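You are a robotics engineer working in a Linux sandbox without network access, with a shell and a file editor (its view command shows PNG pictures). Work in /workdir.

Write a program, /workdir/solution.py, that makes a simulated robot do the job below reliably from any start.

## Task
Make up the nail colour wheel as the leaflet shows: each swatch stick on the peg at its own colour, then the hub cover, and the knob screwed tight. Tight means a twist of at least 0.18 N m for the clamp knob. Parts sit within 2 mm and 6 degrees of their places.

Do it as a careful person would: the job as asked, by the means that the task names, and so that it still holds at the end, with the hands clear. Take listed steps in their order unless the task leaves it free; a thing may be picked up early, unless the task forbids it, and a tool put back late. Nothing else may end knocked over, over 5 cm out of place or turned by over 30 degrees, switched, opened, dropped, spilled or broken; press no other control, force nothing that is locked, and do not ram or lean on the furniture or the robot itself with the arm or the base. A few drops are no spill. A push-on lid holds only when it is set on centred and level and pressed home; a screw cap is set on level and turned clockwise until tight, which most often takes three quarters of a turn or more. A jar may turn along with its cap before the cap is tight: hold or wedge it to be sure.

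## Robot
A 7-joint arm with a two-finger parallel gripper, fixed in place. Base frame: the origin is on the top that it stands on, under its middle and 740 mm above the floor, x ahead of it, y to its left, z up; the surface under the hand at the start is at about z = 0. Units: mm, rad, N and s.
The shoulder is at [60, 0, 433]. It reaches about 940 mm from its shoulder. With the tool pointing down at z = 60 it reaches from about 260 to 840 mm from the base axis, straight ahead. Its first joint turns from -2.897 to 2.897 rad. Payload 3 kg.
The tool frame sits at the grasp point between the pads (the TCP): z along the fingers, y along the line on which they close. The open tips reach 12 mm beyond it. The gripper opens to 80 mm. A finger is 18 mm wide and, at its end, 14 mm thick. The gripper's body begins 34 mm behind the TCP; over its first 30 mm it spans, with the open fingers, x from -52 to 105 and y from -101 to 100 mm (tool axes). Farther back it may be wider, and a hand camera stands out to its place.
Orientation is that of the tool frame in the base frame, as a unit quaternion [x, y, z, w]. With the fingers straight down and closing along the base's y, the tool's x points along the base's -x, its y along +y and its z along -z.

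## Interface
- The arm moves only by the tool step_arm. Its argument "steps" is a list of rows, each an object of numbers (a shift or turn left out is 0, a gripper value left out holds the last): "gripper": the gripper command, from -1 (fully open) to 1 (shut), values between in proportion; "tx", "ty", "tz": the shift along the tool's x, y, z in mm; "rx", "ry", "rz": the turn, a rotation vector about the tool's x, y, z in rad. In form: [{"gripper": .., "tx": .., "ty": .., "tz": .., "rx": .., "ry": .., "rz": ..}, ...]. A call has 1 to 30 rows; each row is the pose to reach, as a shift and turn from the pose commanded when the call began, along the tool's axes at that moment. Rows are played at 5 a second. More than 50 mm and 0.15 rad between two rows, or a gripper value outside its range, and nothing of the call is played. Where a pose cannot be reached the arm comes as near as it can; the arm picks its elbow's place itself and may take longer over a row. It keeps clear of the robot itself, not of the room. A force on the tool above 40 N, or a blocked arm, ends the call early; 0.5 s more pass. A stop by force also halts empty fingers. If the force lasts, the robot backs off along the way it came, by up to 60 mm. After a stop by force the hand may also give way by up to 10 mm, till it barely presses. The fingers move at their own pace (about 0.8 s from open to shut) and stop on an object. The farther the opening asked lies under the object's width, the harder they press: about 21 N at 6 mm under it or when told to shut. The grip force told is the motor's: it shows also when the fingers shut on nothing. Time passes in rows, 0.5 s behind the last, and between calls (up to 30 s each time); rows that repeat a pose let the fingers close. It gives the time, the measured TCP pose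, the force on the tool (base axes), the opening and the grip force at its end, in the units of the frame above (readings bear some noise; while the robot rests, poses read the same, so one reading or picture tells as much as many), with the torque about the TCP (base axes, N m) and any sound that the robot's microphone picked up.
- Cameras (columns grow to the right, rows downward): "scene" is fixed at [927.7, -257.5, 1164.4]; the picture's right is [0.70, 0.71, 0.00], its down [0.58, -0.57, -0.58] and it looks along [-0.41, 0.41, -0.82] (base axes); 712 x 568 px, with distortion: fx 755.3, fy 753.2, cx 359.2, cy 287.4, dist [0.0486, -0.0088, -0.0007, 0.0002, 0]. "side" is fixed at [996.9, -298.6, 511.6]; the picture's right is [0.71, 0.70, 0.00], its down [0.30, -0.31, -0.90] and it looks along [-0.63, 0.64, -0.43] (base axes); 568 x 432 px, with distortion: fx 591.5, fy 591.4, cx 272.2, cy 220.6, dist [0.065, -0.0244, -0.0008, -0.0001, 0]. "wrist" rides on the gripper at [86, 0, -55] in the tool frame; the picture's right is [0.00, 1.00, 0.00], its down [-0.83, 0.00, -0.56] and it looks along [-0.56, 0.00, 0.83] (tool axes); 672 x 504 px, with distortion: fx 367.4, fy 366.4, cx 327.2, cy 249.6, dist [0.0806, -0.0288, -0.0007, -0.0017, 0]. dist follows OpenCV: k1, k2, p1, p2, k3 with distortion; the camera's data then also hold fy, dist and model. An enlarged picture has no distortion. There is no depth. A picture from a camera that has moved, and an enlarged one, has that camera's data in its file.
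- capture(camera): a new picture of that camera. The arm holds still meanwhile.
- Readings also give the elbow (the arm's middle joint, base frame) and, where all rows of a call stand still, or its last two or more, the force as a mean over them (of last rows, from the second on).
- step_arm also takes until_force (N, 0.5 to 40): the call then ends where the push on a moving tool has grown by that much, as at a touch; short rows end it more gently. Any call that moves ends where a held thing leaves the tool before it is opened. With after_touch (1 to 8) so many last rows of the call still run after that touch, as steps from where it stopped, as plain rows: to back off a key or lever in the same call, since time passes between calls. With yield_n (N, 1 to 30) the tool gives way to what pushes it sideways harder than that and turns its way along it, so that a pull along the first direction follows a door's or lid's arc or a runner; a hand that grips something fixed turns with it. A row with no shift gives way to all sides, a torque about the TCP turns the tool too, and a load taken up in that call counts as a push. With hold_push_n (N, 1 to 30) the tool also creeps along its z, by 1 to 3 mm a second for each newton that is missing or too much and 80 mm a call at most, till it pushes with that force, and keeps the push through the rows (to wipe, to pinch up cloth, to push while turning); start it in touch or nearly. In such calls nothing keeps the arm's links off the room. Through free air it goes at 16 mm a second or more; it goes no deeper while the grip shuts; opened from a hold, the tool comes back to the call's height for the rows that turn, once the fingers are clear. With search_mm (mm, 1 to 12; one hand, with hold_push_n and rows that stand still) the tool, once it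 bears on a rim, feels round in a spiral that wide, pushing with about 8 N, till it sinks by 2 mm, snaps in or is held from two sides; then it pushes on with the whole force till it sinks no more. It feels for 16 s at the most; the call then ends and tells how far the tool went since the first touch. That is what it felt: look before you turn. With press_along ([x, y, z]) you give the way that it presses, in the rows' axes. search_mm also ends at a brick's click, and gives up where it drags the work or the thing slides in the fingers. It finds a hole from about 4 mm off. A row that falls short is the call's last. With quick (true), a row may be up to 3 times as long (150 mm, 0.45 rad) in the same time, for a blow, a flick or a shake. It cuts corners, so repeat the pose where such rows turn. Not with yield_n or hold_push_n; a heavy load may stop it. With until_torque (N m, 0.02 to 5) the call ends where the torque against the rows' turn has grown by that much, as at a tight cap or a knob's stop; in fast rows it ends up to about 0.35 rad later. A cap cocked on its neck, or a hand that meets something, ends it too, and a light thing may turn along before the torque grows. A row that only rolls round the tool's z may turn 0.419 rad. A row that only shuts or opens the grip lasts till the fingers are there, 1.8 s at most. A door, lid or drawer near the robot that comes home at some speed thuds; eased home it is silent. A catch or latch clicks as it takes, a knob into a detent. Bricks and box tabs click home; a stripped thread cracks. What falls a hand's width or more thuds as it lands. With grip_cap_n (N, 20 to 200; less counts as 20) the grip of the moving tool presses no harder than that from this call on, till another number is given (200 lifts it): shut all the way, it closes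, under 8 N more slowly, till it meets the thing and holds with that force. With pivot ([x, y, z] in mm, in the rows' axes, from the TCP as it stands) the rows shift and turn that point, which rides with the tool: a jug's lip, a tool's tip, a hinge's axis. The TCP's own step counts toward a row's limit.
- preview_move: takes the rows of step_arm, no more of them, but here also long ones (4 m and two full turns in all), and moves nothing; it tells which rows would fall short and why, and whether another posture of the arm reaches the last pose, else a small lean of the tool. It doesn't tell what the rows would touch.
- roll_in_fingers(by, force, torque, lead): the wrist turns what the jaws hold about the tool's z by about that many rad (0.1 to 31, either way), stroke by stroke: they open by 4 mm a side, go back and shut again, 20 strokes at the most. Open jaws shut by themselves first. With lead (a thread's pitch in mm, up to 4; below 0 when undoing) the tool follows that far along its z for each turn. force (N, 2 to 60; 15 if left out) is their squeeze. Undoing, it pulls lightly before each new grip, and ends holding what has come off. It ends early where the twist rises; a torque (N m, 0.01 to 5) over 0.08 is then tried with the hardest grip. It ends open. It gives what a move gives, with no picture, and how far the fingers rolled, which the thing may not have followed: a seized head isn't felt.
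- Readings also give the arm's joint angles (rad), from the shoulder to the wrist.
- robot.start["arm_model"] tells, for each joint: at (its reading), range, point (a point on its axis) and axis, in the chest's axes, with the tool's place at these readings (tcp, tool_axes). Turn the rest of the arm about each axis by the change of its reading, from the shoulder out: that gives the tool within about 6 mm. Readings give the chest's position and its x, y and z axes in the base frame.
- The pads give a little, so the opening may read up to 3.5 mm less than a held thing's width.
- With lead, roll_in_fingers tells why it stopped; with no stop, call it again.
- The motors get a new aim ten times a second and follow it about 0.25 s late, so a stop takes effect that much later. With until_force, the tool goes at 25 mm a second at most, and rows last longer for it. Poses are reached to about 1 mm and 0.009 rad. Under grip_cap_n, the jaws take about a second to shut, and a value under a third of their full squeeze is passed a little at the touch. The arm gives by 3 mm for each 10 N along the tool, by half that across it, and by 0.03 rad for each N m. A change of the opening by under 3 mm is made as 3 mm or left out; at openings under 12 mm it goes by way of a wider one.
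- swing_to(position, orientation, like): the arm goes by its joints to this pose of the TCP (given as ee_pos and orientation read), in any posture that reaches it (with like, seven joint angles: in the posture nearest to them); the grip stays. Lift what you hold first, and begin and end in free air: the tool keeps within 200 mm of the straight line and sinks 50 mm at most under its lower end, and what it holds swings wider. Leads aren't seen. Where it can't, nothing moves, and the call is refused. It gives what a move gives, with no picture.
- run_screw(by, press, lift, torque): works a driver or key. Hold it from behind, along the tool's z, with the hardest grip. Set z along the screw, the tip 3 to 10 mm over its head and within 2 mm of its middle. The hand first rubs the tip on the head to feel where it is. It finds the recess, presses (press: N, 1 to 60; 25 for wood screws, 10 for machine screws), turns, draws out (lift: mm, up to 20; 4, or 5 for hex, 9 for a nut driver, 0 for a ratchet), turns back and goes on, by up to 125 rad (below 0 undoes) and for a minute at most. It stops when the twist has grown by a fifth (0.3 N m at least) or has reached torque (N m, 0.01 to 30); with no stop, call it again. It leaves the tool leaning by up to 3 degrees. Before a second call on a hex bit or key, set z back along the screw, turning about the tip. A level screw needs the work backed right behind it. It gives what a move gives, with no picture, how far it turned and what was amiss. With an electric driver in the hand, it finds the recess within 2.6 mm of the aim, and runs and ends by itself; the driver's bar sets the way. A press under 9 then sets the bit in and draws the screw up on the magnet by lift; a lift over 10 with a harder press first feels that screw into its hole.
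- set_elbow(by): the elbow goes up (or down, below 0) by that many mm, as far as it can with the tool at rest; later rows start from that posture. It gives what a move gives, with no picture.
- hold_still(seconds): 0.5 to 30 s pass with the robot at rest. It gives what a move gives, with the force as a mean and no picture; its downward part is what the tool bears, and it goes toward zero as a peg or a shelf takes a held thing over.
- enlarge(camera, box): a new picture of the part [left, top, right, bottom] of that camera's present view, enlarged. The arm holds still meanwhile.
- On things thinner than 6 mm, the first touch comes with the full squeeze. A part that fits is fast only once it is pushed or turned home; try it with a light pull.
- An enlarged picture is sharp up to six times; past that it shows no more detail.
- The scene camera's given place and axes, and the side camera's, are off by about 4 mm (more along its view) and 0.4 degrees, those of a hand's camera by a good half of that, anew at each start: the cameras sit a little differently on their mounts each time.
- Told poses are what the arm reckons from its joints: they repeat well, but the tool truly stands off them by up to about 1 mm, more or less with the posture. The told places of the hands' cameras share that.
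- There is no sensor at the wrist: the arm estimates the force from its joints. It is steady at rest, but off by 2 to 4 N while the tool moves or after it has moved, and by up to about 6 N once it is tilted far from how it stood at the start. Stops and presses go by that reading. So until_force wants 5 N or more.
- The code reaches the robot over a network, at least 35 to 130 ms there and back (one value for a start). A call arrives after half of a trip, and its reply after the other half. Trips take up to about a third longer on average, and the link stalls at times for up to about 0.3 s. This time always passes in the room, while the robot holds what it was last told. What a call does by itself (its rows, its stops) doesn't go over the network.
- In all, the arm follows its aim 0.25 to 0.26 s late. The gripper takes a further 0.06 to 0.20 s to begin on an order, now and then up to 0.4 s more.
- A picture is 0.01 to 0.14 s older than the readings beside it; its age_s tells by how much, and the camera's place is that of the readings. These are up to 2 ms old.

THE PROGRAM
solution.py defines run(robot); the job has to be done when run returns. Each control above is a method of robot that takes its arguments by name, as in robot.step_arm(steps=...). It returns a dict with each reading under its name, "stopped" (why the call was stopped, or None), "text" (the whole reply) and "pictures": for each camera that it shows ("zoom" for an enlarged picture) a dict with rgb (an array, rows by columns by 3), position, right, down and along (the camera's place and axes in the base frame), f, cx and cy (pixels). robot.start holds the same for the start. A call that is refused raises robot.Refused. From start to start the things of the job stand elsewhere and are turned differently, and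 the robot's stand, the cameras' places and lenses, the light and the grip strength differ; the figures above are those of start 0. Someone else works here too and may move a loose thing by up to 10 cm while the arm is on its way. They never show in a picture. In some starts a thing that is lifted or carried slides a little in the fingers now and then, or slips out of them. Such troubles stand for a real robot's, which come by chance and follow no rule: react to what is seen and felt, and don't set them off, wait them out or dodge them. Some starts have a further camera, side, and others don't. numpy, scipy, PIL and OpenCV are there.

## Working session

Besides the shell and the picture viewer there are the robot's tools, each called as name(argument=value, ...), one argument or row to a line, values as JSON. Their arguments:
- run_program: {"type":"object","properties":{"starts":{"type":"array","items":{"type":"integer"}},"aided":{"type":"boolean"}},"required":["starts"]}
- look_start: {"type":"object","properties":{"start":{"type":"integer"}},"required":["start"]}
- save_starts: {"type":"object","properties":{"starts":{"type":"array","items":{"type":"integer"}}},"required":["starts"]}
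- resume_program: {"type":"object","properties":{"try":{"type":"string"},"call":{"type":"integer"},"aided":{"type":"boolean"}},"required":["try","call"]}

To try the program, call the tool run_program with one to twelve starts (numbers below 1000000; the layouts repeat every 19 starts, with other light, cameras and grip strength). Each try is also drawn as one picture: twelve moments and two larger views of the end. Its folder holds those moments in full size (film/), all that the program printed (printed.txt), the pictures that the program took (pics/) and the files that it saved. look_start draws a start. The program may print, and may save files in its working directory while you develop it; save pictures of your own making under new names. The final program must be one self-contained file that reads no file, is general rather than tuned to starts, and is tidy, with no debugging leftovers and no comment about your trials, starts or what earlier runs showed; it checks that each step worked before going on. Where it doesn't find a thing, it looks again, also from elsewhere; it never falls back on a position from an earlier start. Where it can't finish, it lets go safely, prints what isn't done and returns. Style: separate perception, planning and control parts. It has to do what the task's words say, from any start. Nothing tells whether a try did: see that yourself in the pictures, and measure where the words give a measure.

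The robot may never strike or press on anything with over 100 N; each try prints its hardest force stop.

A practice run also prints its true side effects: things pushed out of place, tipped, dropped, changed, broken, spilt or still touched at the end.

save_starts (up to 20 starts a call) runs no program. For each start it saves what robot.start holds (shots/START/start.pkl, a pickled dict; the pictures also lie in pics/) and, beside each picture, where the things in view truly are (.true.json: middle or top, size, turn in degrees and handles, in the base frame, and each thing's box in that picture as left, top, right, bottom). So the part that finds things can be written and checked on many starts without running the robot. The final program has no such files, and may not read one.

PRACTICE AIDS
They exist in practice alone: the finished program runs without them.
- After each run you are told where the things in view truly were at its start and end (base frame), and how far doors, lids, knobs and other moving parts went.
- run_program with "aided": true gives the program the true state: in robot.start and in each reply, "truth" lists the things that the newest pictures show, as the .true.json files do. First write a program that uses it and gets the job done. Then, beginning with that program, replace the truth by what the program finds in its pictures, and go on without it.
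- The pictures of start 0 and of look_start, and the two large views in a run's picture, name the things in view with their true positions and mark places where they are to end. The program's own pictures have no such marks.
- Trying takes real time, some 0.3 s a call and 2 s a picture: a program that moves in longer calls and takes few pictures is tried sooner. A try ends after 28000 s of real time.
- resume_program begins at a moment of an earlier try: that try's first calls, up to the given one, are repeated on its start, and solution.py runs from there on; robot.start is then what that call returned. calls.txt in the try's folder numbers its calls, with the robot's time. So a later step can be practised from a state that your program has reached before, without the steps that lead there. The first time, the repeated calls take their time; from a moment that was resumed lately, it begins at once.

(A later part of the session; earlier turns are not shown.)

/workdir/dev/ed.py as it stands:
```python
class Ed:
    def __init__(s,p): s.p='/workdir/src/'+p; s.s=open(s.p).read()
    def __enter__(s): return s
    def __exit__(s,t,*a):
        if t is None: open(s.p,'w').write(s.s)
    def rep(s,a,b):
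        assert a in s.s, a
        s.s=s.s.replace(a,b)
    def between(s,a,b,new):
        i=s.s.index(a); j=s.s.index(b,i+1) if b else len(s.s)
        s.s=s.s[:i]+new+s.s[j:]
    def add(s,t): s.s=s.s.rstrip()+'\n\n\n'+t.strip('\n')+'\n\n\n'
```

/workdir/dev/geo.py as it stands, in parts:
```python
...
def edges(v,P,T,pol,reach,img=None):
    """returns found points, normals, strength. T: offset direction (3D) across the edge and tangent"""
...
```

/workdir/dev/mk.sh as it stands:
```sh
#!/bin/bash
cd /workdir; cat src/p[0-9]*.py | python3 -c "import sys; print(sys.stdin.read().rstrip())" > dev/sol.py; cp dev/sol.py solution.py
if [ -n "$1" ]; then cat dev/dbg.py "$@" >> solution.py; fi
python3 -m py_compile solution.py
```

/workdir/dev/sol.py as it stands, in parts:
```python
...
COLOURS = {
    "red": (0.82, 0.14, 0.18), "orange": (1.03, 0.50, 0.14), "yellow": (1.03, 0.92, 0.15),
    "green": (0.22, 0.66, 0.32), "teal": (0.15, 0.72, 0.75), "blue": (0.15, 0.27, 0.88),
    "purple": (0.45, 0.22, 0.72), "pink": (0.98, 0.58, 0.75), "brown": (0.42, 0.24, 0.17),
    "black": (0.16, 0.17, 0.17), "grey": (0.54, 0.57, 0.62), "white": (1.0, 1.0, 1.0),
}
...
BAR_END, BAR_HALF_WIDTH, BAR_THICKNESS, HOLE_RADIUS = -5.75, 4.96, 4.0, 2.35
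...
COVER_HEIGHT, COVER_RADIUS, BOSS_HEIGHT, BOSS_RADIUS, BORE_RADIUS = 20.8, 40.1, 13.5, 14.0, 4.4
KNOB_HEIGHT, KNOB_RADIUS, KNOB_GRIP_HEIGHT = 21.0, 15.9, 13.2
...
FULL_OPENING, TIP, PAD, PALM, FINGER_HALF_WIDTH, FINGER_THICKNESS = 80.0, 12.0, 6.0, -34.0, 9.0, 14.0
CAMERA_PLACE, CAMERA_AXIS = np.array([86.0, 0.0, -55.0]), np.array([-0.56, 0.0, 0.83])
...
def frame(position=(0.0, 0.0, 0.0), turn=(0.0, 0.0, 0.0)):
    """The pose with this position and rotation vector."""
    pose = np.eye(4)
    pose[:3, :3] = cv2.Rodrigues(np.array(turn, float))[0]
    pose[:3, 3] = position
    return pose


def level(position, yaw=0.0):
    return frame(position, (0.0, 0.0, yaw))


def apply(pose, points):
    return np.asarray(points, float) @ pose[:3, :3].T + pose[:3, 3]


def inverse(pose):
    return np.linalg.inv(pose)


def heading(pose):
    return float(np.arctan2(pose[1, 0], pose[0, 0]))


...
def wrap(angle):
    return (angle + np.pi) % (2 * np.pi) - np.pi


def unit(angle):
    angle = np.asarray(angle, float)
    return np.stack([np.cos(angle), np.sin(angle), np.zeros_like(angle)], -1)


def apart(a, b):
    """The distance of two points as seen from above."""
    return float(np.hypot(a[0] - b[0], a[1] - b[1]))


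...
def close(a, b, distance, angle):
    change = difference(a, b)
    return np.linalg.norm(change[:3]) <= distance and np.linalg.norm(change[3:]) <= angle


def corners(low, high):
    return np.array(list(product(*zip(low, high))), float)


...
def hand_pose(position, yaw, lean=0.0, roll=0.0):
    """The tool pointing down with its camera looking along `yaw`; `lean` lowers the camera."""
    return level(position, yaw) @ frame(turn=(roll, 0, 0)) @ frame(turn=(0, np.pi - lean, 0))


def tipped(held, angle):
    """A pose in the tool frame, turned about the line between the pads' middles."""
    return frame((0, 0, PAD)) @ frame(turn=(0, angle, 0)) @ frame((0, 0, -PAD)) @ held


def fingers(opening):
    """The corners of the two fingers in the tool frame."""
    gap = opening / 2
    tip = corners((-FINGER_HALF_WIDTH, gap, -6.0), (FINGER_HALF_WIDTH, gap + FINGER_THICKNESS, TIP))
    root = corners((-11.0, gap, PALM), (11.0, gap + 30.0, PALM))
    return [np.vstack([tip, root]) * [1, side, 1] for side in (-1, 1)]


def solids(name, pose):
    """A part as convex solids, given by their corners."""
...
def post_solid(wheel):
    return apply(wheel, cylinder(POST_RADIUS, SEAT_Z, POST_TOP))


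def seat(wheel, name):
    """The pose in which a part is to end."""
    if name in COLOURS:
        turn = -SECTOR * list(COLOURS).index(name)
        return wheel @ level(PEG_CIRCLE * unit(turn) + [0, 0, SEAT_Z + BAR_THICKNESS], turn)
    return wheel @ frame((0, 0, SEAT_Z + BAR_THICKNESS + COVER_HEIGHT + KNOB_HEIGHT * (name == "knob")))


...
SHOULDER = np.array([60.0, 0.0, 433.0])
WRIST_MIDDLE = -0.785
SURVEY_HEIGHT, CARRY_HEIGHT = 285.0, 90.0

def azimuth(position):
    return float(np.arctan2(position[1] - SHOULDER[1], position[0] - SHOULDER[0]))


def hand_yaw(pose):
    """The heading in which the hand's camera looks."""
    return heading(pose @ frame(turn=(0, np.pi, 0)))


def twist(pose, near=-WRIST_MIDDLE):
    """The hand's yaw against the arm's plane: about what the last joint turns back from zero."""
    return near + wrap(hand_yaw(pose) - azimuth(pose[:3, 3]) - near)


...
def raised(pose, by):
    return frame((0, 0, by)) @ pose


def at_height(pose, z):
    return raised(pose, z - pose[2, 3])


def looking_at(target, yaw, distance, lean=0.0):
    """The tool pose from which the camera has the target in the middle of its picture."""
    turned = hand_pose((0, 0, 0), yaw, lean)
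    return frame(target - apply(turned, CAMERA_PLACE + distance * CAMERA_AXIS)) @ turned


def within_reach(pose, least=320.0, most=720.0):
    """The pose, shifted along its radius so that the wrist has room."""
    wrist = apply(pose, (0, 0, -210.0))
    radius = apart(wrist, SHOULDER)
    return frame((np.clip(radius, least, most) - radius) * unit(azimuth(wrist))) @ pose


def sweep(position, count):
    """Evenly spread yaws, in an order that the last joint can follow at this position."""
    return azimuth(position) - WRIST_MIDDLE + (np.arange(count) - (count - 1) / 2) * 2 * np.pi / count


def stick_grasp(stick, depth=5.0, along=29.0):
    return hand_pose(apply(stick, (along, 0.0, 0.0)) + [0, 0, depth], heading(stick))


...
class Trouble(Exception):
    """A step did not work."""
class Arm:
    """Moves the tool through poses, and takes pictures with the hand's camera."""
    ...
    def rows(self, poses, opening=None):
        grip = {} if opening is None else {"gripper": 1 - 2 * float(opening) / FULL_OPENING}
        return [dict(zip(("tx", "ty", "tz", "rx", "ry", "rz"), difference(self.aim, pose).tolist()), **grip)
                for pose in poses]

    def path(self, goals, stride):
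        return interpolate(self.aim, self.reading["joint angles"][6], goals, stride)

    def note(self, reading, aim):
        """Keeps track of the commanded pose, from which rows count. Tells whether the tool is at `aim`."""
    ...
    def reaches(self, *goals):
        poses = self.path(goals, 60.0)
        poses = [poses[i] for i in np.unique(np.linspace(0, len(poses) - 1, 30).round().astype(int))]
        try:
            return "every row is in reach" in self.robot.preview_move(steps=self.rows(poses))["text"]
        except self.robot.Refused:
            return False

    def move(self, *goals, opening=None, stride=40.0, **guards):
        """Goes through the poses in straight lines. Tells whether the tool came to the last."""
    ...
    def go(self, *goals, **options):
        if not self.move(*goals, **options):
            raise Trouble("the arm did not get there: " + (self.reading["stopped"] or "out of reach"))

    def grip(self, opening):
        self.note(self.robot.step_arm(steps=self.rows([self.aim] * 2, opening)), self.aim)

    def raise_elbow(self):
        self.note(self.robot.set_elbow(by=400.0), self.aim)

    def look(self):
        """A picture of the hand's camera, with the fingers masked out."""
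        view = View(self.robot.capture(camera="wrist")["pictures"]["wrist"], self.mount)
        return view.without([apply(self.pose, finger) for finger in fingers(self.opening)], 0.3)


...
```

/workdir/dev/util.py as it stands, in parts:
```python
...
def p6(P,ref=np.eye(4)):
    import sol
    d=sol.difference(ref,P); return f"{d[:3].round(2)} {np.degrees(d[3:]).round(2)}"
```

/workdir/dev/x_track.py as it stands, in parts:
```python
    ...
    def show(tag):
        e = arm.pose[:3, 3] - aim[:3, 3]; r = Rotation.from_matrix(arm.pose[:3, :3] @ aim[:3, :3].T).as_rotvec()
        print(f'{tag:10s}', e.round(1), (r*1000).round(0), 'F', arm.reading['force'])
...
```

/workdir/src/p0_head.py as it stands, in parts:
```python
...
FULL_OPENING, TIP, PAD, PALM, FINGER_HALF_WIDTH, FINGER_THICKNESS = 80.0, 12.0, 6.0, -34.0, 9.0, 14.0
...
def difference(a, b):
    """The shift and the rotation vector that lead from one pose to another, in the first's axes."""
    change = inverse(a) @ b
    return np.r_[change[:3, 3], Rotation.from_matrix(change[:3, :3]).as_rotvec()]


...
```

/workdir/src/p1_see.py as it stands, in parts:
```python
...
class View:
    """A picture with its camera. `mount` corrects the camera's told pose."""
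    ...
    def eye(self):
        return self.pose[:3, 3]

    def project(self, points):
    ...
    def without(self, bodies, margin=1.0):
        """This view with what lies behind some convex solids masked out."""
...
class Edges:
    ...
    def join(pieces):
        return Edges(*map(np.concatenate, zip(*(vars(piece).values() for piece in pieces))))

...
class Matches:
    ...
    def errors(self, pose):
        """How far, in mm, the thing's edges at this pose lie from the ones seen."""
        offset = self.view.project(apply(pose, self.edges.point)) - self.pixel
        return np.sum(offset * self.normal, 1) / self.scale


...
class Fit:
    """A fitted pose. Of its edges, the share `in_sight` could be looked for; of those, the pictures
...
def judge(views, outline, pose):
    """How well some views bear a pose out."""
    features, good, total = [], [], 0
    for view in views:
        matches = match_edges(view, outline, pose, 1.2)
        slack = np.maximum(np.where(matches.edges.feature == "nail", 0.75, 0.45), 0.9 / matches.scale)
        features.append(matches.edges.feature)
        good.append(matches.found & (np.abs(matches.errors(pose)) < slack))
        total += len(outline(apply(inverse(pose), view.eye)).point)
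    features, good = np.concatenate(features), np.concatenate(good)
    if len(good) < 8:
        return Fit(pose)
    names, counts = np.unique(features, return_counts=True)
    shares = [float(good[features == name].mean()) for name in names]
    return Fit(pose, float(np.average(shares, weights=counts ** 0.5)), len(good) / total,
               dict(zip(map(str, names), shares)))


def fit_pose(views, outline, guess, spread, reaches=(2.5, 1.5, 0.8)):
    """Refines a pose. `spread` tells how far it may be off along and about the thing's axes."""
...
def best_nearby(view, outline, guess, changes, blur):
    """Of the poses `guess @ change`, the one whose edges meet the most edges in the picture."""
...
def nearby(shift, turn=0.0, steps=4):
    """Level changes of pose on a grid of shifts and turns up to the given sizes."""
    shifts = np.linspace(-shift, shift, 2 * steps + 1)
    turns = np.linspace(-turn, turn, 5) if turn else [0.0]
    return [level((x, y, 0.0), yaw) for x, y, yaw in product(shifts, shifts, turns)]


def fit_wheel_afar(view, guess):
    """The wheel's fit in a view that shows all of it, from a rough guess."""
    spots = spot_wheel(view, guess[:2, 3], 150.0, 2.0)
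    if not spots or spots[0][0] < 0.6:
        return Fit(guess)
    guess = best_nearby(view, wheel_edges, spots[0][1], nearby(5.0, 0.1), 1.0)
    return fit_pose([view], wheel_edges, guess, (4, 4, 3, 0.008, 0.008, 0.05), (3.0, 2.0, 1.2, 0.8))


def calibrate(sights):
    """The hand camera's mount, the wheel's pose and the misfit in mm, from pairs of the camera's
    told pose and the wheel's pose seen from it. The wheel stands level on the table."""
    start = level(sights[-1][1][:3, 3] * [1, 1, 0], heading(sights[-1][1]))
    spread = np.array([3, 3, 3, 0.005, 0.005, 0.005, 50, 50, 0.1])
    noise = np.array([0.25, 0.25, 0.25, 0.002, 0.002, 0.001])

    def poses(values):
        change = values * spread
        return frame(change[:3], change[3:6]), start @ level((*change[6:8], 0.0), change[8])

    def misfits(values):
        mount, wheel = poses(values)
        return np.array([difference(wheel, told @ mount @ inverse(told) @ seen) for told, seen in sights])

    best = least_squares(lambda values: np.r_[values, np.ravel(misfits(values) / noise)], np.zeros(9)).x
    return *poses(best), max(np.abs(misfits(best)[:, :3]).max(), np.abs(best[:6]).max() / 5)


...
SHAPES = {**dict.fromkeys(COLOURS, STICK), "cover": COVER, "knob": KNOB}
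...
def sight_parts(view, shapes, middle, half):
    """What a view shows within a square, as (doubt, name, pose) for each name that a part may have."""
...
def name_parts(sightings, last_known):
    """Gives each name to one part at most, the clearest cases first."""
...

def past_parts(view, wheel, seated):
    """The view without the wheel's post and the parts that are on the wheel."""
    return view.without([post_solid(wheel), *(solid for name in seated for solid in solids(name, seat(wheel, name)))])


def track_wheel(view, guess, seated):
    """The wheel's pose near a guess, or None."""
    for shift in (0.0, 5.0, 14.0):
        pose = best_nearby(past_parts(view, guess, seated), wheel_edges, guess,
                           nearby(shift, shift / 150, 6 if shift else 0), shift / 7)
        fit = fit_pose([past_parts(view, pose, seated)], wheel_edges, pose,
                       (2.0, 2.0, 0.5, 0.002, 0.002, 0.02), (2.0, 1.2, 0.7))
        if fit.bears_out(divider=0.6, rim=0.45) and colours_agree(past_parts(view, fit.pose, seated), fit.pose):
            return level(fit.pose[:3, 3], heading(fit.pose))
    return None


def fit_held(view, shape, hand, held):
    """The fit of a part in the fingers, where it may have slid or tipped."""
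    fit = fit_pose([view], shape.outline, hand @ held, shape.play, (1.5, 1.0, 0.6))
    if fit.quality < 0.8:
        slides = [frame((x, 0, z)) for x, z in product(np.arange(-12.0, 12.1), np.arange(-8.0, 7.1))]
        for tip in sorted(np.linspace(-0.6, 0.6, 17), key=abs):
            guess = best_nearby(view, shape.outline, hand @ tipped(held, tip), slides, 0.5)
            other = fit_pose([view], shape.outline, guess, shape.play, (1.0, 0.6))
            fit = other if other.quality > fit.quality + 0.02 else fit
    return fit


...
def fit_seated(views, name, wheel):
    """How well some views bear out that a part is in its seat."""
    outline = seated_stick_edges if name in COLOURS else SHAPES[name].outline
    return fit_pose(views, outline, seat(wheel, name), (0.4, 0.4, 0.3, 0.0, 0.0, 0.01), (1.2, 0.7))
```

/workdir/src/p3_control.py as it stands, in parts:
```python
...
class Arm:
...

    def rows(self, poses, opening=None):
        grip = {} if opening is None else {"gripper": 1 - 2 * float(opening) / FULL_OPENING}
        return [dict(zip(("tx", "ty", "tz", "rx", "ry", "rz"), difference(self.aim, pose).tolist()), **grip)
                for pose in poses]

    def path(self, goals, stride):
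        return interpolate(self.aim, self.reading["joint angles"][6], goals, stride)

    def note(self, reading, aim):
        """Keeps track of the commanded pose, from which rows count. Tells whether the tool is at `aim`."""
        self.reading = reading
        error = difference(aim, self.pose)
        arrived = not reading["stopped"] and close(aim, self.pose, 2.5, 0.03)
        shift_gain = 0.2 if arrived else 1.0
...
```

```bash
cd /workdir && python3 - <<'E'
import sys; sys.path.insert(0,'dev')
from ed import Ed
with Ed('p1_see.py') as e:
    e.rep('''        """How far, in mm, the thing's edges at this pose lie from the ones seen."""
        offset = self.view.project(apply(pose, self.edges.point)) - self.pixel
        return np.sum(offset * self.normal, 1) / self.scale
''','''        """How far, in mm, the thing's edges at this pose lie from the ones seen. The nail's
        outline counts for less, since its sheen blurs it."""
        offset = self.view.project(apply(pose, self.edges.point)) - self.pixel
        return np.sum(offset * self.normal, 1) / self.scale * np.where(self.edges.feature == "nail", 0.6, 1.0)
''')
    e.rep('''        slack = np.maximum(np.where(matches.edges.feature == "nail", 0.75, 0.45), 0.9 / matches.scale)
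''','')
    e.rep('< slack))','< np.maximum(0.45, 0.9 / matches.scale)))')
    e.rep('fit = other if other.quality > fit.quality + 0.02 else fit','fit = other if other.rating > fit.rating + 0.01 else fit')
    e.between('def fit_wheel_afar(','def calibrate(','''def past_parts(view, wheel, seated):
    """The view without the wheel's post and the parts that are on the wheel."""
    return view.without([post_solid(wheel), *(solid for name in seated for solid in solids(name, seat(wheel, name)))])


def fit_wheel_afar(view, guess, seated):
    """The wheel's fit in a view that shows all of it, from a rough guess."""
    spots = spot_wheel(view, guess[:2, 3], 150.0, 2.0)
    if not spots:
        return Fit(guess)
    guess = best_nearby(past_parts(view, spots[0][1], seated), wheel_edges, spots[0][1], nearby(5.0, 0.1), 1.0)
    return fit_pose([past_parts(view, guess, seated)], wheel_edges, guess,
                    (4, 4, 3, 0.008, 0.008, 0.05), (3.0, 2.0, 1.2, 0.8))


''')
    i=e.s.rindex('def past_parts('); j=e.s.index('def track_wheel(')
    e.s=e.s[:i]+e.s[j:]
    e.rep('''def fit_held(view''','''def identify(view, name, last_known):
    """The pose of a part in a close view of where it was last seen, or None."""
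    shape = SHAPES[name]
    named = name_parts(sight_parts(view, [shape], apply(last_known[name], shape.middle), 60.0), last_known)
    if name not in named:
        return None
    return fit_pose([view], shape.outline, named[name], (1.0, 1.0, 0.5, 0.0, 0.0, 0.02), (1.2, 0.7)).pose


def fit_held(view''')
with Ed('p2_plan.py') as e:
    e.rep('SURVEY_HEIGHT, CARRY_HEIGHT = 285.0, 90.0','SURVEY_HEIGHT, CARRY_HEIGHT = 285.0, 100.0\nGRIP_ALONG, GRIP_ABOVE = 29.0, 4.0')
    e.between('def stick_grasp(','','''def backed(pose, by):
    """The tool pose drawn back along the fingers."""
    return pose @ frame((0, 0, -by))


def grip_width(name):
    return 2 * {"cover": BOSS_RADIUS, "knob": KNOB_RADIUS}.get(name, BAR_HALF_WIDTH)


def plain_grasp(name, part):
    """The tool pose that holds a part square: a stick by its bar, the camera towards the hole."""
    return part @ hand_pose({"cover": (0, 0, -0.3), "knob": (0, 0, -2.5)}.get(name, (GRIP_ALONG, 0, GRIP_ABOVE)), 0.0)


def hand_points(opening):
    """The lower corners of the fingers, of the gripper's body and of its camera."""
    return np.vstack([*fingers(opening), corners((-32.0, -101.0, PALM), (32.0, 101.0, PALM)),
                      corners((70.0, -17.0, -36.5), (105.0, 17.0, -36.5))])


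def grasps(name, part):
    """Ways to take a part, the plainest first, as (tool pose, opening). A roll or a skew of the hand
    rights itself as the fingers close; a lean stays."""
    if name in COLOURS:
        turns = [(0.0, 0.0), (0.17, 1.5), (-0.17, 1.5), (0.35, 4.0), (-0.35, 4.0)]
    else:
        turns = [(azimuth(part[:3, 3]) - heading(part) + np.pi + step * np.pi / 6, 0.1 * abs(step))
                 for step in range(-5, 7)]
    slants = np.radians([0, 5, -5, 10, -10, 15, -15, 20, -20, 25, -25])
    options = []
    for (turn, cost), lean, roll in product(turns, slants, slants):
        pose = plain_grasp(name, part) @ frame((0, 0, PAD), (0, 0, -turn)) @ frame(turn=(roll, 0, 0)) \\
            @ frame(turn=(0, -lean, 0)) @ frame((0, 0, -PAD))
        wrist_shift = -pose[:3, 2] @ unit(azimuth(part[:3, 3])) * np.sign(550.0 - apart(part[:3, 3], SHOULDER))
        if (lean == 0 and roll == 0) or wrist_shift > 0.5 * np.hypot(lean, roll):
            options.append((cost + 25 * abs(lean) + 12 * abs(roll), pose))
    return [pose for _, pose in sorted(options, key=lambda option: option[0])]


def lean_of(held):
    """By how much the hand must lower its camera to hold a part level."""
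    return float(np.arctan2(-held[0, 2], -held[2, 2]))


''')
E
cat > src/p4_job.py <<'E'
class Job:
    """The steps of the job, and what is known of the things on the table."""

    ATTEMPTS = 8

    def __init__(self, robot):
        self.robot = robot
        self.arm = Arm(robot)
        self.wheel = None
        self.open_space = None
        self.parts = {}
        self.homes = {}
        self.held = None
        self.seated = []

    # ---- getting about

    def travel(self, goal, **options):
        """Goes up, across and down. The hand turns and climbs only in the open space over the wheel."""
        start = self.arm.aim
        first, last = (at_height(pose, max(pose[2, 3], CARRY_HEIGHT)) for pose in (start, goal))
        way = [first]
        if min(first[2, 3], last[2, 3]) < SURVEY_HEIGHT - 20 and not close(
                first, frame(first[:3, 3] - last[:3, 3]) @ last, 1.0, 0.3) or abs(first[2, 3] - last[2, 3]) > 80:
            self.arm.go(first, hand_pose((*self.open_space, first[2, 3]), hand_yaw(start)), **options)
            self.arm.raise_elbow()
            way = [hand_pose((*self.open_space, last[2, 3]), hand_yaw(goal))]
        self.arm.go(*way, last, goal, **options)

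    # ---- looking

    def spot_wheel(self):
        spots = spot_wheel(View(self.robot.start["pictures"]["scene"]))
        self.wheel = max(spots, key=lambda spot: spot[0])[1]
        self.open_space = self.wheel[:2, 3]
        self.arm.go(at_height(self.arm.pose, max(SURVEY_HEIGHT, self.arm.pose[2, 3])))
        self.arm.go(frame(np.r_[self.open_space, SURVEY_HEIGHT] - self.arm.pose[:3, 3]) @ self.arm.pose)

    def calibrate(self):
        sights = []
        for yaw in np.tile(sweep(self.wheel[:3, 3], 4), 3):
            self.travel(looking_at(self.wheel[:3, 3] + 10 * unit(yaw) + [0, 0, 15], yaw, 190.0))
            view = self.arm.look()
            fit = fit_wheel_afar(view, self.wheel, [])
            if fit.rating > 0.65:
                self.wheel = fit.pose
                sights = sights[-3:] + [(view.told, fit.pose)]
                mount, wheel, misfit = calibrate(sights)
                if len(sights) == 4 and misfit < 0.8:
                    self.arm.mount, self.wheel = mount, wheel
                    return
        raise Trouble("the wheel was not seen well enough to measure it")

    def survey(self, names):
        sightings = []
        centre = np.r_[self.open_space, 0.0]
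        for yaw in sweep(centre, 6)[::-1]:
            self.travel(within_reach(hand_pose(centre + [0, 0, SURVEY_HEIGHT] + 30 * unit(yaw), yaw, 0.08)))
            view = self.arm.look()
            sightings += sight_parts(view, {SHAPES[name] for name in names}, view.eye + 220 * unit(yaw), 270.0)
        self.parts.update(name_parts([sighting for sighting in sightings if sighting[1] in names], {}))

    def see_wheel(self, view):
        wheel = track_wheel(view, self.wheel, self.seated)
        if wheel is None:
            self.travel(looking_at(np.r_[self.open_space, 0.0], hand_yaw(self.arm.aim), 300.0))
            fit = fit_wheel_afar(self.arm.look(), self.wheel, self.seated)
            if fit.quality > 0.6:
                self.wheel = level(fit.pose[:3, 3] * [1, 1, 0], heading(fit.pose))
            raise Trouble("the wheel was not where it had been")
        self.wheel = wheel

    def see_held(self, name):
        """Measures the part in the fingers and the wheel in one picture."""
        view = self.arm.look()
        fit = fit_held(view.without([post_solid(self.wheel)]), SHAPES[name], self.arm.pose, self.held)
        if fit.quality < 0.6:
            raise Trouble("the part in the fingers was not made out")
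        self.held = inverse(self.arm.pose) @ fit.pose
        self.see_wheel(view.without(solids(name, fit.pose)))

    # ---- taking

    def choose_grasp(self, name):
        for grasp in grasps(name, self.parts[name]):
            way = [hand_pose((*self.open_space, CARRY_HEIGHT), hand_yaw(pose)) for pose in (self.arm.aim, grasp)]
            near = apart(self.arm.aim[:3, 3], grasp[:3, 3]) < 60 and abs(wrap(hand_yaw(grasp) - hand_yaw(self.arm.aim))) < 0.3
            if self.arm.reaches(*([] if near else way), backed(grasp, 60.0), backed(grasp, -2.0)):
                return grasp
        raise Trouble("it is out of reach")

    def take(self, name):
        if name not in self.parts:
            self.survey([name for name in SHAPES if name not in self.seated])
            if name not in self.parts:
                raise Trouble("it was not found")
        opening = grip_width(name) + 14.0
        self.travel(backed(self.choose_grasp(name), 60.0), opening=opening)
        part = identify(self.arm.look(), name, self.parts)
        if part is None:
            del self.parts[name]
            raise Trouble("it was not where it had been")
        self.parts[name] = part
        self.homes.setdefault(name, part)
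        grasp = self.choose_grasp(name)
        self.arm.go(backed(grasp, 18.0))
        self.arm.move(grasp, until_force=8.0)
        if not close(grasp, self.arm.pose, 5.5, 0.05):
            raise Trouble("the fingers met something beside it")
        self.arm.grip(0.0)
        if abs(self.arm.opening + 1.0 - grip_width(name)) > 2.5:
            self.arm.grip(opening)
            raise Trouble("the fingers did not close on it")
        self.held = squared(inverse(self.arm.pose) @ part, name)
        self.arm.go(backed(self.arm.aim, 15.0), stride=8.0)
        self.arm.go(backed(self.arm.aim, 40.0))

    # ---- putting on

    def lower(self, name, force):
        """Lowers the held part into its seat, feeling round for the peg or post if it catches."""
        def shortfall():
            return (self.arm.pose[2, 3] - goal[2, 3])

        goal = placing(name, self.wheel, self.held, hand_yaw(self.arm.aim))
        self.arm.go(raised(goal, 10.0 if name in COLOURS else 38.0))
        self.arm.move(raised(goal, 0.3), stride=2.0 if name in COLOURS else 4.0, until_force=force)
        if shortfall() > 1.5:
            self.arm.feel(6.0, 3.0)
        if shortfall() > 1.5:
            self.arm.go(raised(self.arm.aim, 12.0), stride=6.0)
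            raise Trouble("it did not go down into its seat")

    def release(self, name):
        self.arm.grip(grip_width(name) + 5.0)
        self.parts[name], self.held = self.arm.pose @ self.held, None
        self.arm.go(raised(self.arm.aim, 14.0), stride=7.0)
        self.arm.go(at_height(self.arm.aim, CARRY_HEIGHT))

    def put_on(self, name):
        yaw = azimuth(self.wheel[:3, 3]) + np.pi
        self.travel(at_height(placing(name, self.wheel, self.held, yaw), CARRY_HEIGHT + 20 * (name not in COLOURS)))
        self.see_held(name)
        self.travel(raised(placing(name, self.wheel, self.held, yaw), 22.0 if name in COLOURS else 45.0))
        self.see_held(name)
        self.lower(name, 18.0 if name in COLOURS and lean_of(self.held) > 0.05 else 6.0)
        self.release(name)
        view = self.arm.look()
        self.see_wheel(view.without(solids(name, self.parts[name])))
        if fit_seated([view.without([post_solid(self.wheel)])], name, self.wheel).quality < 0.7:
            raise Trouble("it does not sit right")
        self.seated.append(name)

    def assemble(self, name):
        for attempt in range(self.ATTEMPTS):
            try:
                if self.held is None:
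                    self.take(name)
                self.put_on(name)
                return
            except Trouble as trouble:
                print(f"{name}: {trouble}")
                if self.held is not None and self.arm.opening < grip_width(name) - 5.0:
                    self.parts[name], self.held = self.arm.pose @ self.held, None
        raise Trouble(f"{name} could not be put on")


E
python3 - <<'E'
import sys; sys.path.insert(0,'dev')
from ed import Ed
with Ed('p2_plan.py') as e:
    e.add('''def squared(held, name):
    """How a part lies in the tool frame once the flat pads have closed on it."""
    plain = inverse(plain_grasp(name, np.eye(4)))
    pose = tipped(plain, lean_of(held))
    pose[[0, 2], 3] = held[[0, 2], 3]
    return pose


def placing(name, wheel, held, yaw):
    """The tool pose that puts a held part into its seat. A round part goes on with the hand at `yaw`.
    Over a stick the camera must clear the post, so a stick that is tipped is left to the rim to level."""
    place = seat(wheel, name)
    if name not in COLOURS:
        place = level(place[:3, 3], yaw - hand_yaw(inverse(held)))
    elif lean_of(held) > 0.05:
        held = tipped(held, -lean_of(held))
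    return place @ inverse(held)
''')
with Ed('p3_control.py') as e:
    e.rep('''    def raise_elbow(self):''','''    def feel(self, push, width):
        """Presses straight down and feels round in a spiral until the held part sinks."""
        down = (-self.aim[2, :3]).tolist()
        self.note(self.robot.step_arm(steps=self.rows([self.aim] * 5), hold_push_n=push, search_mm=width,
                                      press_along=down), self.aim)

    def raise_elbow(self):''')
E
dev/mk.sh; cd dev; python3 - <<'E'
from sol import *
from util import p6
P=level((500,300,35),0.3); g=plain_grasp('red',P)
G=g @ frame((0,0,PAD)) @ frame(turn=(0,-0.2,0)) @ frame((0,0,-PAD))
print('camera z plain/leaned', apply(g,CAMERA_PLACE)[2], apply(G,CAMERA_PLACE)[2], apply(hand_pose(g[:3,3],0.3,0.2),CAMERA_PLACE)[2])
h=inverse(G)@P; print('lean',lean_of(h), p6(squared(h,'red'),h), lean_of(tipped(h,-lean_of(h))))
print(hand_yaw(g), len(grasps('red',P)), len(grasps('cover',P)), hand_yaw(grasps('cover',P)[0]), azimuth(P[:3,3]))
W=level((450,300,0),1.0); hc=inverse(grasps('cover',P)[0])@P
print(hand_yaw(placing('cover',W,hc,2.0)), hand_yaw(placing('cover',W,squared(hc,'cover'),2.0)))
print([round(float(twist(hand_pose((450,300,0),y))),2) for y in azimuth((450,300))+np.array([0,np.pi/2,np.pi-0.01,-np.pi/2])])
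E
```

```text
camera z plain/leaned 94.0 75.69849879994047 75.818099332893
lean 0.2000000000000001 [-0. -0.  0.] [ 0.  0. -0.] 3.86109000996174e-17
0.3 204 468 -2.543173760111256 0.5984188934785373
1.9999999999999998 2.0
[-0.0, 1.57, 3.13, -1.57]
```

```bash
cd /workdir && python3 - <<'E'
import sys; sys.path.insert(0,'dev')
from ed import Ed
with Ed('p2_plan.py') as e:
    e.rep('heading(part) + np.pi + step','heading(part) + step')
    e.between('def squared(','def placing(','''def held_pose(name, part, hand):
    """How a part lies in the tool frame once the flat pads have closed on it and set it square."""
    x, _, z = apply(inverse(hand) @ plain_grasp(name, part), (0, 0, PAD))
    return frame((x, 0, z - PAD)) @ tipped(inverse(plain_grasp(name, np.eye(4))), lean_of(inverse(hand) @ part))


''')
with Ed('p4_job.py') as e:
    e.rep('squared(inverse(self.arm.pose) @ part, name)','held_pose(name, part, self.arm.pose)')
    e.rep('yaw = azimuth(self.wheel[:3, 3]) + np.pi','yaw = azimuth(self.wheel[:3, 3])')
E
cat > dev/dbg.py <<'E'

import pickle as _pk, builtins as _b, time as _time
np.set_printoptions(suppress=True, linewidth=200)
_LOG = []; _TXT = []
def _say(*a): _TXT.append(" ".join(map(str, a)))
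def _p6(P, ref=None):
    d = difference(np.eye(4) if ref is None else ref, P)
    return f"{d[:3].round(1)} {np.degrees(d[3:]).round(1)}"
def _sup(f): return f"q={f.quality:.2f} " + " ".join(f"{k[:3]}:{v:.2f}" for k, v in f.support.items())
class _Robot:
    def __init__(s, r): s._r = r; s.start = r.start; s.Refused = r.Refused; s.n = 0; s.truth = None; s.last = r.start; s.job = None
    def __getattr__(s, name):
        def call(**kw):
            s.n += 1
            r = getattr(s._r, name)(**kw)
            if r.get('truth'): s.truth = r['truth']
            if name in ('capture', 'enlarge'):
                j = s.job; pic = dict(list(r['pictures'].values())[0]); pic['rgb'] = np.asarray(pic['rgb'], np.uint8)
                _LOG.append(dict(n=s.n, pic=pic, reading={k: v for k, v in s.last.items() if k != 'pictures'}, truth=r.get('truth'),
                                 wheel=j.wheel, held=j.held, seated=list(j.seated), parts=dict(j.parts)))
            elif name != 'preview_move':
                s.last = r
                t = r['text'].split('time_s')[0].strip().replace('\n', ' ')
                if r.get('stopped') or 'sound' in r or name not in ('step_arm', 'set_elbow') or t:
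                    _say(f"   [{s.n} {r['time_s']:.0f}s {name}] {r['ee_pos']} F={r['force']} T={r['ft_torque']} w={r['width']} {(r.get('stopped') or '')[11:150]} {r.get('sound','')} | {t[:250]}")
            return r
        return call
def _wrapf(name, show):
    f = globals()[name]
    def g(*a, **k):
        r = f(*a, **k); _say(f"  {_R.n} {name}", show(r, *a)); return r
    globals()[name] = g
_wrapf('fit_held', lambda r, v, s, hand, held: _p6(r.pose, hand @ held) + ' ' + _sup(r))
_wrapf('fit_seated', lambda r, v, name, w: name + ' ' + _sup(r))
_wrapf('track_wheel', lambda r, v, g, s: None if r is None else _p6(r, g))
_wrapf('identify', lambda r, v, name, last: f"{name} " + ('None' if r is None else f"{r[:3,3].round(1)} {_p6(r, last[name])}"))
_wrapf('fit_wheel_afar', lambda r, *a: f"{_p6(r.pose)} {_sup(r)}")
def print(*a): _say('>>', _R.n, *a); _b.print(_R.n, *a)
_Job = Job
class Job(_Job):
    def __init__(s, robot):
        global _R
        _R = _Robot(robot); _R.job = s
        super().__init__(_R)
def _dump():
    j = _R.job
    open('log.txt', 'w').write("\n".join(_TXT) + "\n")
    _pk.dump(dict(log=_LOG, mount=j.arm.mount, wheel=j.wheel, parts=j.parts, homes=j.homes, seated=j.seated, open_space=j.open_space), open('out.pkl', 'wb'))
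E
cat > dev/x_all.py <<'E'

def run(robot):
    job = Job(robot)
    try:
        job.spot_wheel(); job.calibrate(); job.survey(list(SHAPES))
        print('found', len(job.parts), [n for n in SHAPES if n not in job.parts])
        for name in [*COLOURS, 'cover']:
            job.assemble(name)
        print('done')
    finally:
        _dump()
E
dev/mk.sh dev/x_all.py
```

```text
(no output)
```

run_program(
  starts=[13,6,9],
  aided=true,
)

```text
start 13: the program crashed; ended at 183 s after 1632 calls; force stops 0; side effects: none; picture: runs/012_start13/film.png
truly, at the start (base frame, mm): colour wheel base middle [453.0, 334.0, 30.0], turned 177.0 degrees; swatch stick middle [206.0, 241.0, 34.0], turned 174.0 degrees; swatch stick middle [630.0, 305.0, 34.0], turned 1.0 degrees; swatch stick middle [217.0, 355.0, 34.0], turned 174.0 degrees; swatch stick middle [203.0, 204.0, 34.0], turned 174.0 degrees; swatch stick middle [629.0, 381.0, 34.0], turned 1.0 degrees; swatch stick middle [631.0, 229.0, 34.0], turned 1.0 degrees; swatch stick middle [214.0, 317.0, 34.0], turned 174.0 degrees; swatch stick middle [632.0, 191.0, 34.0], turned 1.0 degrees; swatch stick middle [221.0, 393.0, 34.0], turned 174.0 degrees; swatch stick middle [629.0, 343.0, 34.0], turned 1.0 degrees; swatch stick middle [210.0, 279.0, 34.0], turned 174.0 degrees; swatch stick middle [630.0, 267.0, 34.0], turned 1.0 degrees; hub cover middle [97.0, 309.0, 31.0], turned 174.0 degrees; clamp knob middle [746.0, 268.0, 31.0], turned -179.0 degrees; colour wheel leaflet middle [402.0, 564.0, 133.0], turned 0.0 degrees
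truly, at the end (base frame, mm): colour wheel base middle [453.0, 334.0, 30.0], turned 177.0 degrees; swatch stick middle [206.0, 241.0, 34.0], turned 174.0 degrees; swatch stick middle [630.0, 305.0, 34.0], turned 1.0 degrees; swatch stick middle [217.0, 355.0, 34.0], turned 174.0 degrees; swatch stick middle [203.0, 204.0, 34.0], turned 174.0 degrees; swatch stick middle [629.0, 381.0, 34.0], turned 1.0 degrees; swatch stick middle [631.0, 229.0, 34.0], turned 1.0 degrees; swatch stick middle [214.0, 317.0, 34.0], turned 174.0 degrees; swatch stick middle [632.0, 191.0, 34.0], turned 1.0 degrees; swatch stick middle [221.0, 393.0, 34.0], turned 174.0 degrees; swatch stick middle [629.0, 343.0, 34.0], turned 1.0 degrees; swatch stick middle [210.0, 279.0, 34.0], turned 174.0 degrees; swatch stick middle [630.0, 267.0, 34.0], turned 1.0 degrees; hub cover middle [97.0, 309.0, 31.0], turned 174.0 degrees; clamp knob middle [746.0, 268.0, 31.0], turned -179.0 degrees; colour wheel leaflet middle [402.0, 564.0, 133.0], turned 0.0 degrees
32 found 14 []
232 red: it is out of reach
432 red: it is out of reach
632 red: it is out of reach
832 red: it is out of reach
1032 red: it is out of reach
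1232 red: it is out of reach
1432 red: it is out of reach
1632 red: it is out of reach
Traceback (most recent call last):
  File "solution.py", line 1159, in run
    job.assemble(name)
    ~~~~~~~~~~~~^^^^^^
  File "solution.py", line 1103, in assemble
    raise Trouble(f"{name} could not be put on")
<run_path>.Trouble: red could not be put on

start 6: the program crashed; ended at 196 s after 1600 calls; force stops 0; side effects: none; picture: runs/012_start6/film.png
truly, at the start (base frame, mm): colour wheel base middle [415.0, 280.0, 30.0], turned 11.0 degrees; swatch stick middle [190.0, 207.0, 34.0], turned 170.0 degrees; swatch stick middle [661.0, 312.0, 34.0], turned -12.0 degrees; swatch stick middle [210.0, 319.0, 34.0], turned 170.0 degrees; swatch stick middle [184.0, 170.0, 34.0], turned 170.0 degrees; swatch stick middle [677.0, 387.0, 34.0], turned -12.0 degrees; swatch stick middle [644.0, 238.0, 34.0], turned -12.0 degrees; swatch stick middle [203.0, 282.0, 34.0], turned 170.0 degrees; swatch stick middle [636.0, 201.0, 34.0], turned -12.0 degrees; swatch stick middle [216.0, 357.0, 34.0], turned 170.0 degrees; swatch stick middle [669.0, 349.0, 34.0], turned -12.0 degrees; swatch stick middle [197.0, 244.0, 34.0], turned 170.0 degrees; swatch stick middle [653.0, 275.0, 34.0], turned -12.0 degrees; hub cover middle [87.0, 283.0, 31.0], turned 170.0 degrees; clamp knob middle [765.0, 250.0, 31.0], turned 168.0 degrees
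truly, at the end (base frame, mm): colour wheel base middle [415.0, 280.0, 30.0], turned 11.0 degrees; swatch stick middle [190.0, 207.0, 34.0], turned 170.0 degrees; swatch stick middle [661.0, 312.0, 34.0], turned -12.0 degrees; swatch stick middle [210.0, 319.0, 34.0], turned 170.0 degrees; swatch stick middle [184.0, 170.0, 34.0], turned 170.0 degrees; swatch stick middle [677.0, 387.0, 34.0], turned -12.0 degrees; swatch stick middle [644.0, 238.0, 34.0], turned -12.0 degrees; swatch stick middle [203.0, 282.0, 34.0], turned 170.0 degrees; swatch stick middle [636.0, 201.0, 34.0], turned -12.0 degrees; swatch stick middle [216.0, 357.0, 34.0], turned 170.0 degrees; swatch stick middle [669.0, 349.0, 34.0], turned -12.0 degrees; swatch stick middle [197.0, 244.0, 34.0], turned 170.0 degrees; swatch stick middle [653.0, 275.0, 34.0], turned -12.0 degrees; hub cover middle [87.0, 283.0, 31.0], turned 170.0 degrees; clamp knob middle [765.0, 250.0, 31.0], turned 168.0 degrees; colour wheel leaflet middle [546.0, 566.0, 133.0], turned 4.0 degrees
32 found 14 []
228 red: it is out of reach
424 red: it is out of reach
620 red: it is out of reach
816 red: it is out of reach
1012 red: it is out of reach
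1208 red: it is out of reach
1404 red: it is out of reach
1600 red: it is out of reach
Traceback (most recent call last):
  File "solution.py", line 1159, in run
    job.assemble(name)
    ~~~~~~~~~~~~^^^^^^
  File "solution.py", line 1103, in assemble
    raise Trouble(f"{name} could not be put on")
<run_path>.Trouble: red could not be put on

start 9: the program crashed; ended at 161 s after 1608 calls; force stops 0; side effects: none; picture: runs/012_start9/film.png
truly, at the start (base frame, mm): colour wheel base middle [197.0, 436.0, 30.0], turned -138.0 degrees; swatch stick middle [93.0, 282.0, 34.0], turned -142.0 degrees; swatch stick middle [326.0, 598.0, 34.0], turned 54.0 degrees; swatch stick middle [23.0, 372.0, 34.0], turned -142.0 degrees; swatch stick middle [117.0, 252.0, 34.0], turned -142.0 degrees; swatch stick middle [264.0, 643.0, 34.0], turned 54.0 degrees; swatch stick middle [387.0, 553.0, 34.0], turned 54.0 degrees; swatch stick middle [47.0, 342.0, 34.0], turned -142.0 degrees; swatch stick middle [418.0, 531.0, 34.0], turned 54.0 degrees; swatch stick middle [0.0, 402.0, 34.0], turned -142.0 degrees; swatch stick middle [295.0, 620.0, 34.0], turned 54.0 degrees; swatch stick middle [70.0, 312.0, 34.0], turned -142.0 degrees; swatch stick middle [356.0, 576.0, 34.0], turned 54.0 degrees; hub cover middle [-33.0, 256.0, 31.0], turned -142.0 degrees; clamp knob middle [425.0, 668.0, 31.0], turned -126.0 degrees; colour wheel parts board middle [372.0, 630.0, 16.0], turned 54.0 degrees
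truly, at the end (base frame, mm): colour wheel base middle [197.0, 436.0, 30.0], turned -138.0 degrees; swatch stick middle [93.0, 282.0, 34.0], turned -142.0 degrees; swatch stick middle [326.0, 598.0, 34.0], turned 54.0 degrees; swatch stick middle [23.0, 372.0, 34.0], turned -142.0 degrees; swatch stick middle [117.0, 252.0, 34.0], turned -142.0 degrees; swatch stick middle [264.0, 643.0, 34.0], turned 54.0 degrees; swatch stick middle [387.0, 553.0, 34.0], turned 54.0 degrees; swatch stick middle [47.0, 342.0, 34.0], turned -142.0 degrees; swatch stick middle [418.0, 531.0, 34.0], turned 54.0 degrees; swatch stick middle [0.0, 402.0, 34.0], turned -142.0 degrees; swatch stick middle [295.0, 620.0, 34.0], turned 54.0 degrees; swatch stick middle [70.0, 312.0, 34.0], turned -142.0 degrees; swatch stick middle [356.0, 576.0, 34.0], turned 54.0 degrees; hub cover middle [-33.0, 256.0, 31.0], turned -142.0 degrees; clamp knob middle [425.0, 668.0, 31.0], turned -126.0 degrees; colour wheel parts board middle [16.0, 294.0, 16.0], turned 38.0 degrees
32 found 14 []
229 red: it is out of reach
426 red: it is out of reach
623 red: it is out of reach
820 red: it is out of reach
1017 red: it is out of reach
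1214 red: it is out of reach
1411 red: it is out of reach
1608 red: it is out of reach
Traceback (most recent call last):
  File "solution.py", line 1159, in run
    job.assemble(name)
    ~~~~~~~~~~~~^^^^^^
  File "solution.py", line 1103, in assemble
    raise Trouble(f"{name} could not be put on")
<run_path>.Trouble: red could not be put on
```

```bash
cd /workdir && grep -h -i "reach" runs/00[2-6]*/printed.txt | cut -c1-330 | head -8; grep -n "preview" runs/012_start13/calls.txt | head -2; sed -n 36,42p runs/012_start13/calls.txt
```

```text
([200, 150, 40], 3.078760800517997, 0) -> {'stopped': None, 'text': "would fall short: row 1, 2, 3 (row 1: the arm would meet the robot's body; short by 34.0 mm and 0.489 rad; no clear posture reaches the last pose from here; it does with the tool turned by [-0.262, 0.017, 0.0] rad about the base axes)", 'would fall short': "row
([230, 150, 40], 0, 0) -> {'stopped': None, 'text': "would fall short: row 1, 2, 3 (row 1: the arm would meet the robot's body; short by 34.0 mm and 0.0 rad; no clear posture reaches the last pose from here; it does with the tool turned by [0.0, 0.262, 0.0] rad about the base axes)", 'would fall short': "row 1, 2, 3 (row 1: the 
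([100, 240, 40], 1.57, 0) -> {'stopped': None, 'text': "would fall short: row 2, 3 (row 2: the arm would meet the robot's body; short by 43.0 mm and 0.0 rad; no clear posture reaches the last pose from here; it does with the tool turned by [-0.262, 0.0, 0.0] rad about the base axes)", 'would fall short': "row 2, 3 (row 2: the ar
([100, 260, 40], 0, 0) -> {'stopped': None, 'text': "would fall short: row 2, 3 (row 2: the arm would meet the robot's body; short by 8.0 mm and 0.0 rad; no clear posture reaches the last pose from here)", 'would fall short': "row 2, 3 (row 2: the arm would meet the robot's body; short by 8.0 mm and 0.0 rad; no clear posture rea
([900, 200, 40], 0, 0) -> {'stopped': None, 'text': 'would fall short: row 2 (row 2: the arm is stretched; short by 118.0 mm and 0.0 rad; no clear posture reaches the last pose from here)', 'would fall short': 'row 2 (row 2: the arm is stretched; short by 118.0 mm and 0.0 rad; no clear posture reaches the last pose from here)', 
([450, 200, 250], -3, 0) -> {'stopped': None, 'text': 'would fall short: row 2 (row 2: joint 2, 7 at its end (1 is at the shoulder); short by 1.0 mm and 0.489 rad; another posture of the arm reaches the last pose)', 'would fall short': 'row 2 (row 2: joint 2, 7 at its end (1 is at the shoulder); short by 1.0 mm and 0.489 rad; an
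([450, 200, 250], 5.5, 0) -> {'stopped': None, 'text': 'every row is in reach', 'every row is in reach': '', 'pictures': {}}
out of reach, approached as far as the arm can: row 3 (row 3: the arm would meet the robot's body; short by 9.0 mm and 0.087 rad)
33:33 71.3 s preview_move
34:34 71.4 s preview_move
36 71.5 s preview_move
37 71.6 s preview_move
38 71.7 s preview_move
39 71.8 s preview_move
40 71.8 s preview_move
41 71.9 s preview_move
42 72.0 s preview_move
```

```bash
cd /workdir && python3 - <<'E'
import sys; sys.path.insert(0,'dev')
from ed import Ed
with Ed('p3_control.py') as e:
    e.between('    def rows(','    def path(','''    def rows(self, poses, opening=None):
        """The rows for these poses. Past half a turn, the rotation vector goes on growing."""
        grip = {} if opening is None else {"gripper": 1 - 2 * float(opening) / FULL_OPENING}
        rows, before = [], np.zeros(3)
        for pose in poses:
            shift, turn = np.split(difference(self.aim, pose), 2)
            if np.linalg.norm(turn - before) > np.pi:
                turn = turn * (1 - 2 * np.pi / np.linalg.norm(turn))
            rows.append(dict(zip(("tx", "ty", "tz", "rx", "ry", "rz"), np.r_[shift, turn].tolist()), **grip))
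            before = turn
        return rows

''')
with Ed('p4_job.py') as e:
    e.between('    def travel(','    # ---- looking','''    def route(self, goal):
        """The way to a pose, in one or two legs: up, across and down. The hand turns and climbs only
        in the open space over the wheel."""
        first, last = (at_height(pose, max(pose[2, 3], CARRY_HEIGHT)) for pose in (self.arm.aim, goal))
        low = min(first[2, 3], last[2, 3]) < SURVEY_HEIGHT - 20
        if low and (abs(wrap(hand_yaw(last) - hand_yaw(first))) > 0.4 or abs(first[2, 3] - last[2, 3]) > 80):
            before, after = (hand_pose((*self.open_space, pose[2, 3]), hand_yaw(pose)) for pose in (first, last))
            return [[first, before], [after, last, goal]]
        return [[first, last, goal]]

    def travel(self, goal, **options):
        for number, leg in enumerate(self.route(goal)):
            if number:
                self.arm.raise_elbow()
            self.arm.go(*leg, **options)

''')
    e.between('    def choose_grasp(','    def take(','''    def choose_grasp(self, name):
        for grasp in grasps(name, self.parts[name]):
            if self.arm.reaches(*sum(self.route(backed(grasp, 60.0)), []), backed(grasp, -2.0)):
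                return grasp
        raise Trouble("it is out of reach")

''')
    e.rep('''        opening = grip_width(name) + 14.0
''','''        opening = grip_width(name) + 14.0
        self.travel(hand_pose((*self.open_space, CARRY_HEIGHT), hand_yaw(grasps(name, self.parts[name])[0])))
        self.arm.raise_elbow()
''')
s=open('dev/dbg.py').read()
s=s.replace("            elif name != 'preview_move':","            elif name == 'preview_move':\n                if 'every row' not in r['text']: _say('   pv', s.n, r['text'][17:170])\n            else:")
s+='''_cg = _Job.choose_grasp
def _choose(s, name):
    g = _cg(s, name); d = difference(plain_grasp(name, s.parts[name]), g)
    if np.abs(d[3:5]).max() > 0.01 or (name in COLOURS and abs(d[5]) > 0.01): _say('  grasp', name, np.degrees(d[3:]).round(0), round(twist(g), 2))
    return g
Job.choose_grasp = _choose
'''
open('dev/dbg.py','w').write(s)
E
sed -i 's/    ATTEMPTS = 8/    ATTEMPTS = 5/' src/p4_job.py; dev/mk.sh dev/x_all.py
```

```text
(no output)
```

run_program(
  starts=[6],
  aided=true,
)

```text
start 6: the program crashed; ended at 274 s after 233 calls; force stops 0; side effects: swatch green is still touched; picture: runs/013_start6/film.png
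truly, at the start (base frame, mm): colour wheel base middle [415.0, 280.0, 30.0], turned 11.0 degrees; swatch stick middle [190.0, 207.0, 34.0], turned 170.0 degrees; swatch stick middle [661.0, 312.0, 34.0], turned -12.0 degrees; swatch stick middle [210.0, 319.0, 34.0], turned 170.0 degrees; swatch stick middle [184.0, 170.0, 34.0], turned 170.0 degrees; swatch stick middle [677.0, 387.0, 34.0], turned -12.0 degrees; swatch stick middle [644.0, 238.0, 34.0], turned -12.0 degrees; swatch stick middle [203.0, 282.0, 34.0], turned 170.0 degrees; swatch stick middle [636.0, 201.0, 34.0], turned -12.0 degrees; swatch stick middle [216.0, 357.0, 34.0], turned 170.0 degrees; swatch stick middle [669.0, 349.0, 34.0], turned -12.0 degrees; swatch stick middle [197.0, 244.0, 34.0], turned 170.0 degrees; swatch stick middle [653.0, 275.0, 34.0], turned -12.0 degrees; hub cover middle [87.0, 283.0, 31.0], turned 170.0 degrees; clamp knob middle [765.0, 250.0, 31.0], turned 168.0 degrees
truly, at the end (base frame, mm): colour wheel base middle [416.0, 276.0, 30.0], turned 8.0 degrees; swatch stick middle [406.0, 345.0, 24.0], turned 98.0 degrees; swatch stick middle [442.0, 341.0, 24.0], turned 68.0 degrees; swatch stick middle [471.0, 319.0, 24.0], turned 38.0 degrees; swatch stick middle [485.0, 286.0, 38.0], turned 9.0 degrees; swatch stick middle [677.0, 387.0, 34.0], turned -12.0 degrees; swatch stick middle [644.0, 238.0, 34.0], turned -12.0 degrees; swatch stick middle [203.0, 282.0, 34.0], turned 170.0 degrees; swatch stick middle [636.0, 201.0, 34.0], turned -12.0 degrees; swatch stick middle [216.0, 357.0, 34.0], turned 170.0 degrees; swatch stick middle [669.0, 349.0, 34.0], turned -12.0 degrees; swatch stick middle [197.0, 244.0, 34.0], turned 170.0 degrees; swatch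 stick middle [653.0, 275.0, 34.0], turned -12.0 degrees; hub cover middle [87.0, 283.0, 31.0], turned 170.0 degrees; clamp knob middle [765.0, 250.0, 31.0], turned 168.0 degrees; colour wheel parts board middle [708.0, 282.0, 16.0], turned -12.0 degrees
32 found 14 []
201 green: it did not go down into its seat
209 green: it did not go down into its seat
217 green: it did not go down into its seat
225 green: it did not go down into its seat
233 green: it did not go down into its seat
Traceback (most recent call last):
  File "solution.py", line 1178, in run
    job.assemble(name)
    ~~~~~~~~~~~~^^^^^^
  File "solution.py", line 1114, in assemble
    raise Trouble(f"{name} could not be put on")
<run_path>.Trouble: green could not be put on
```

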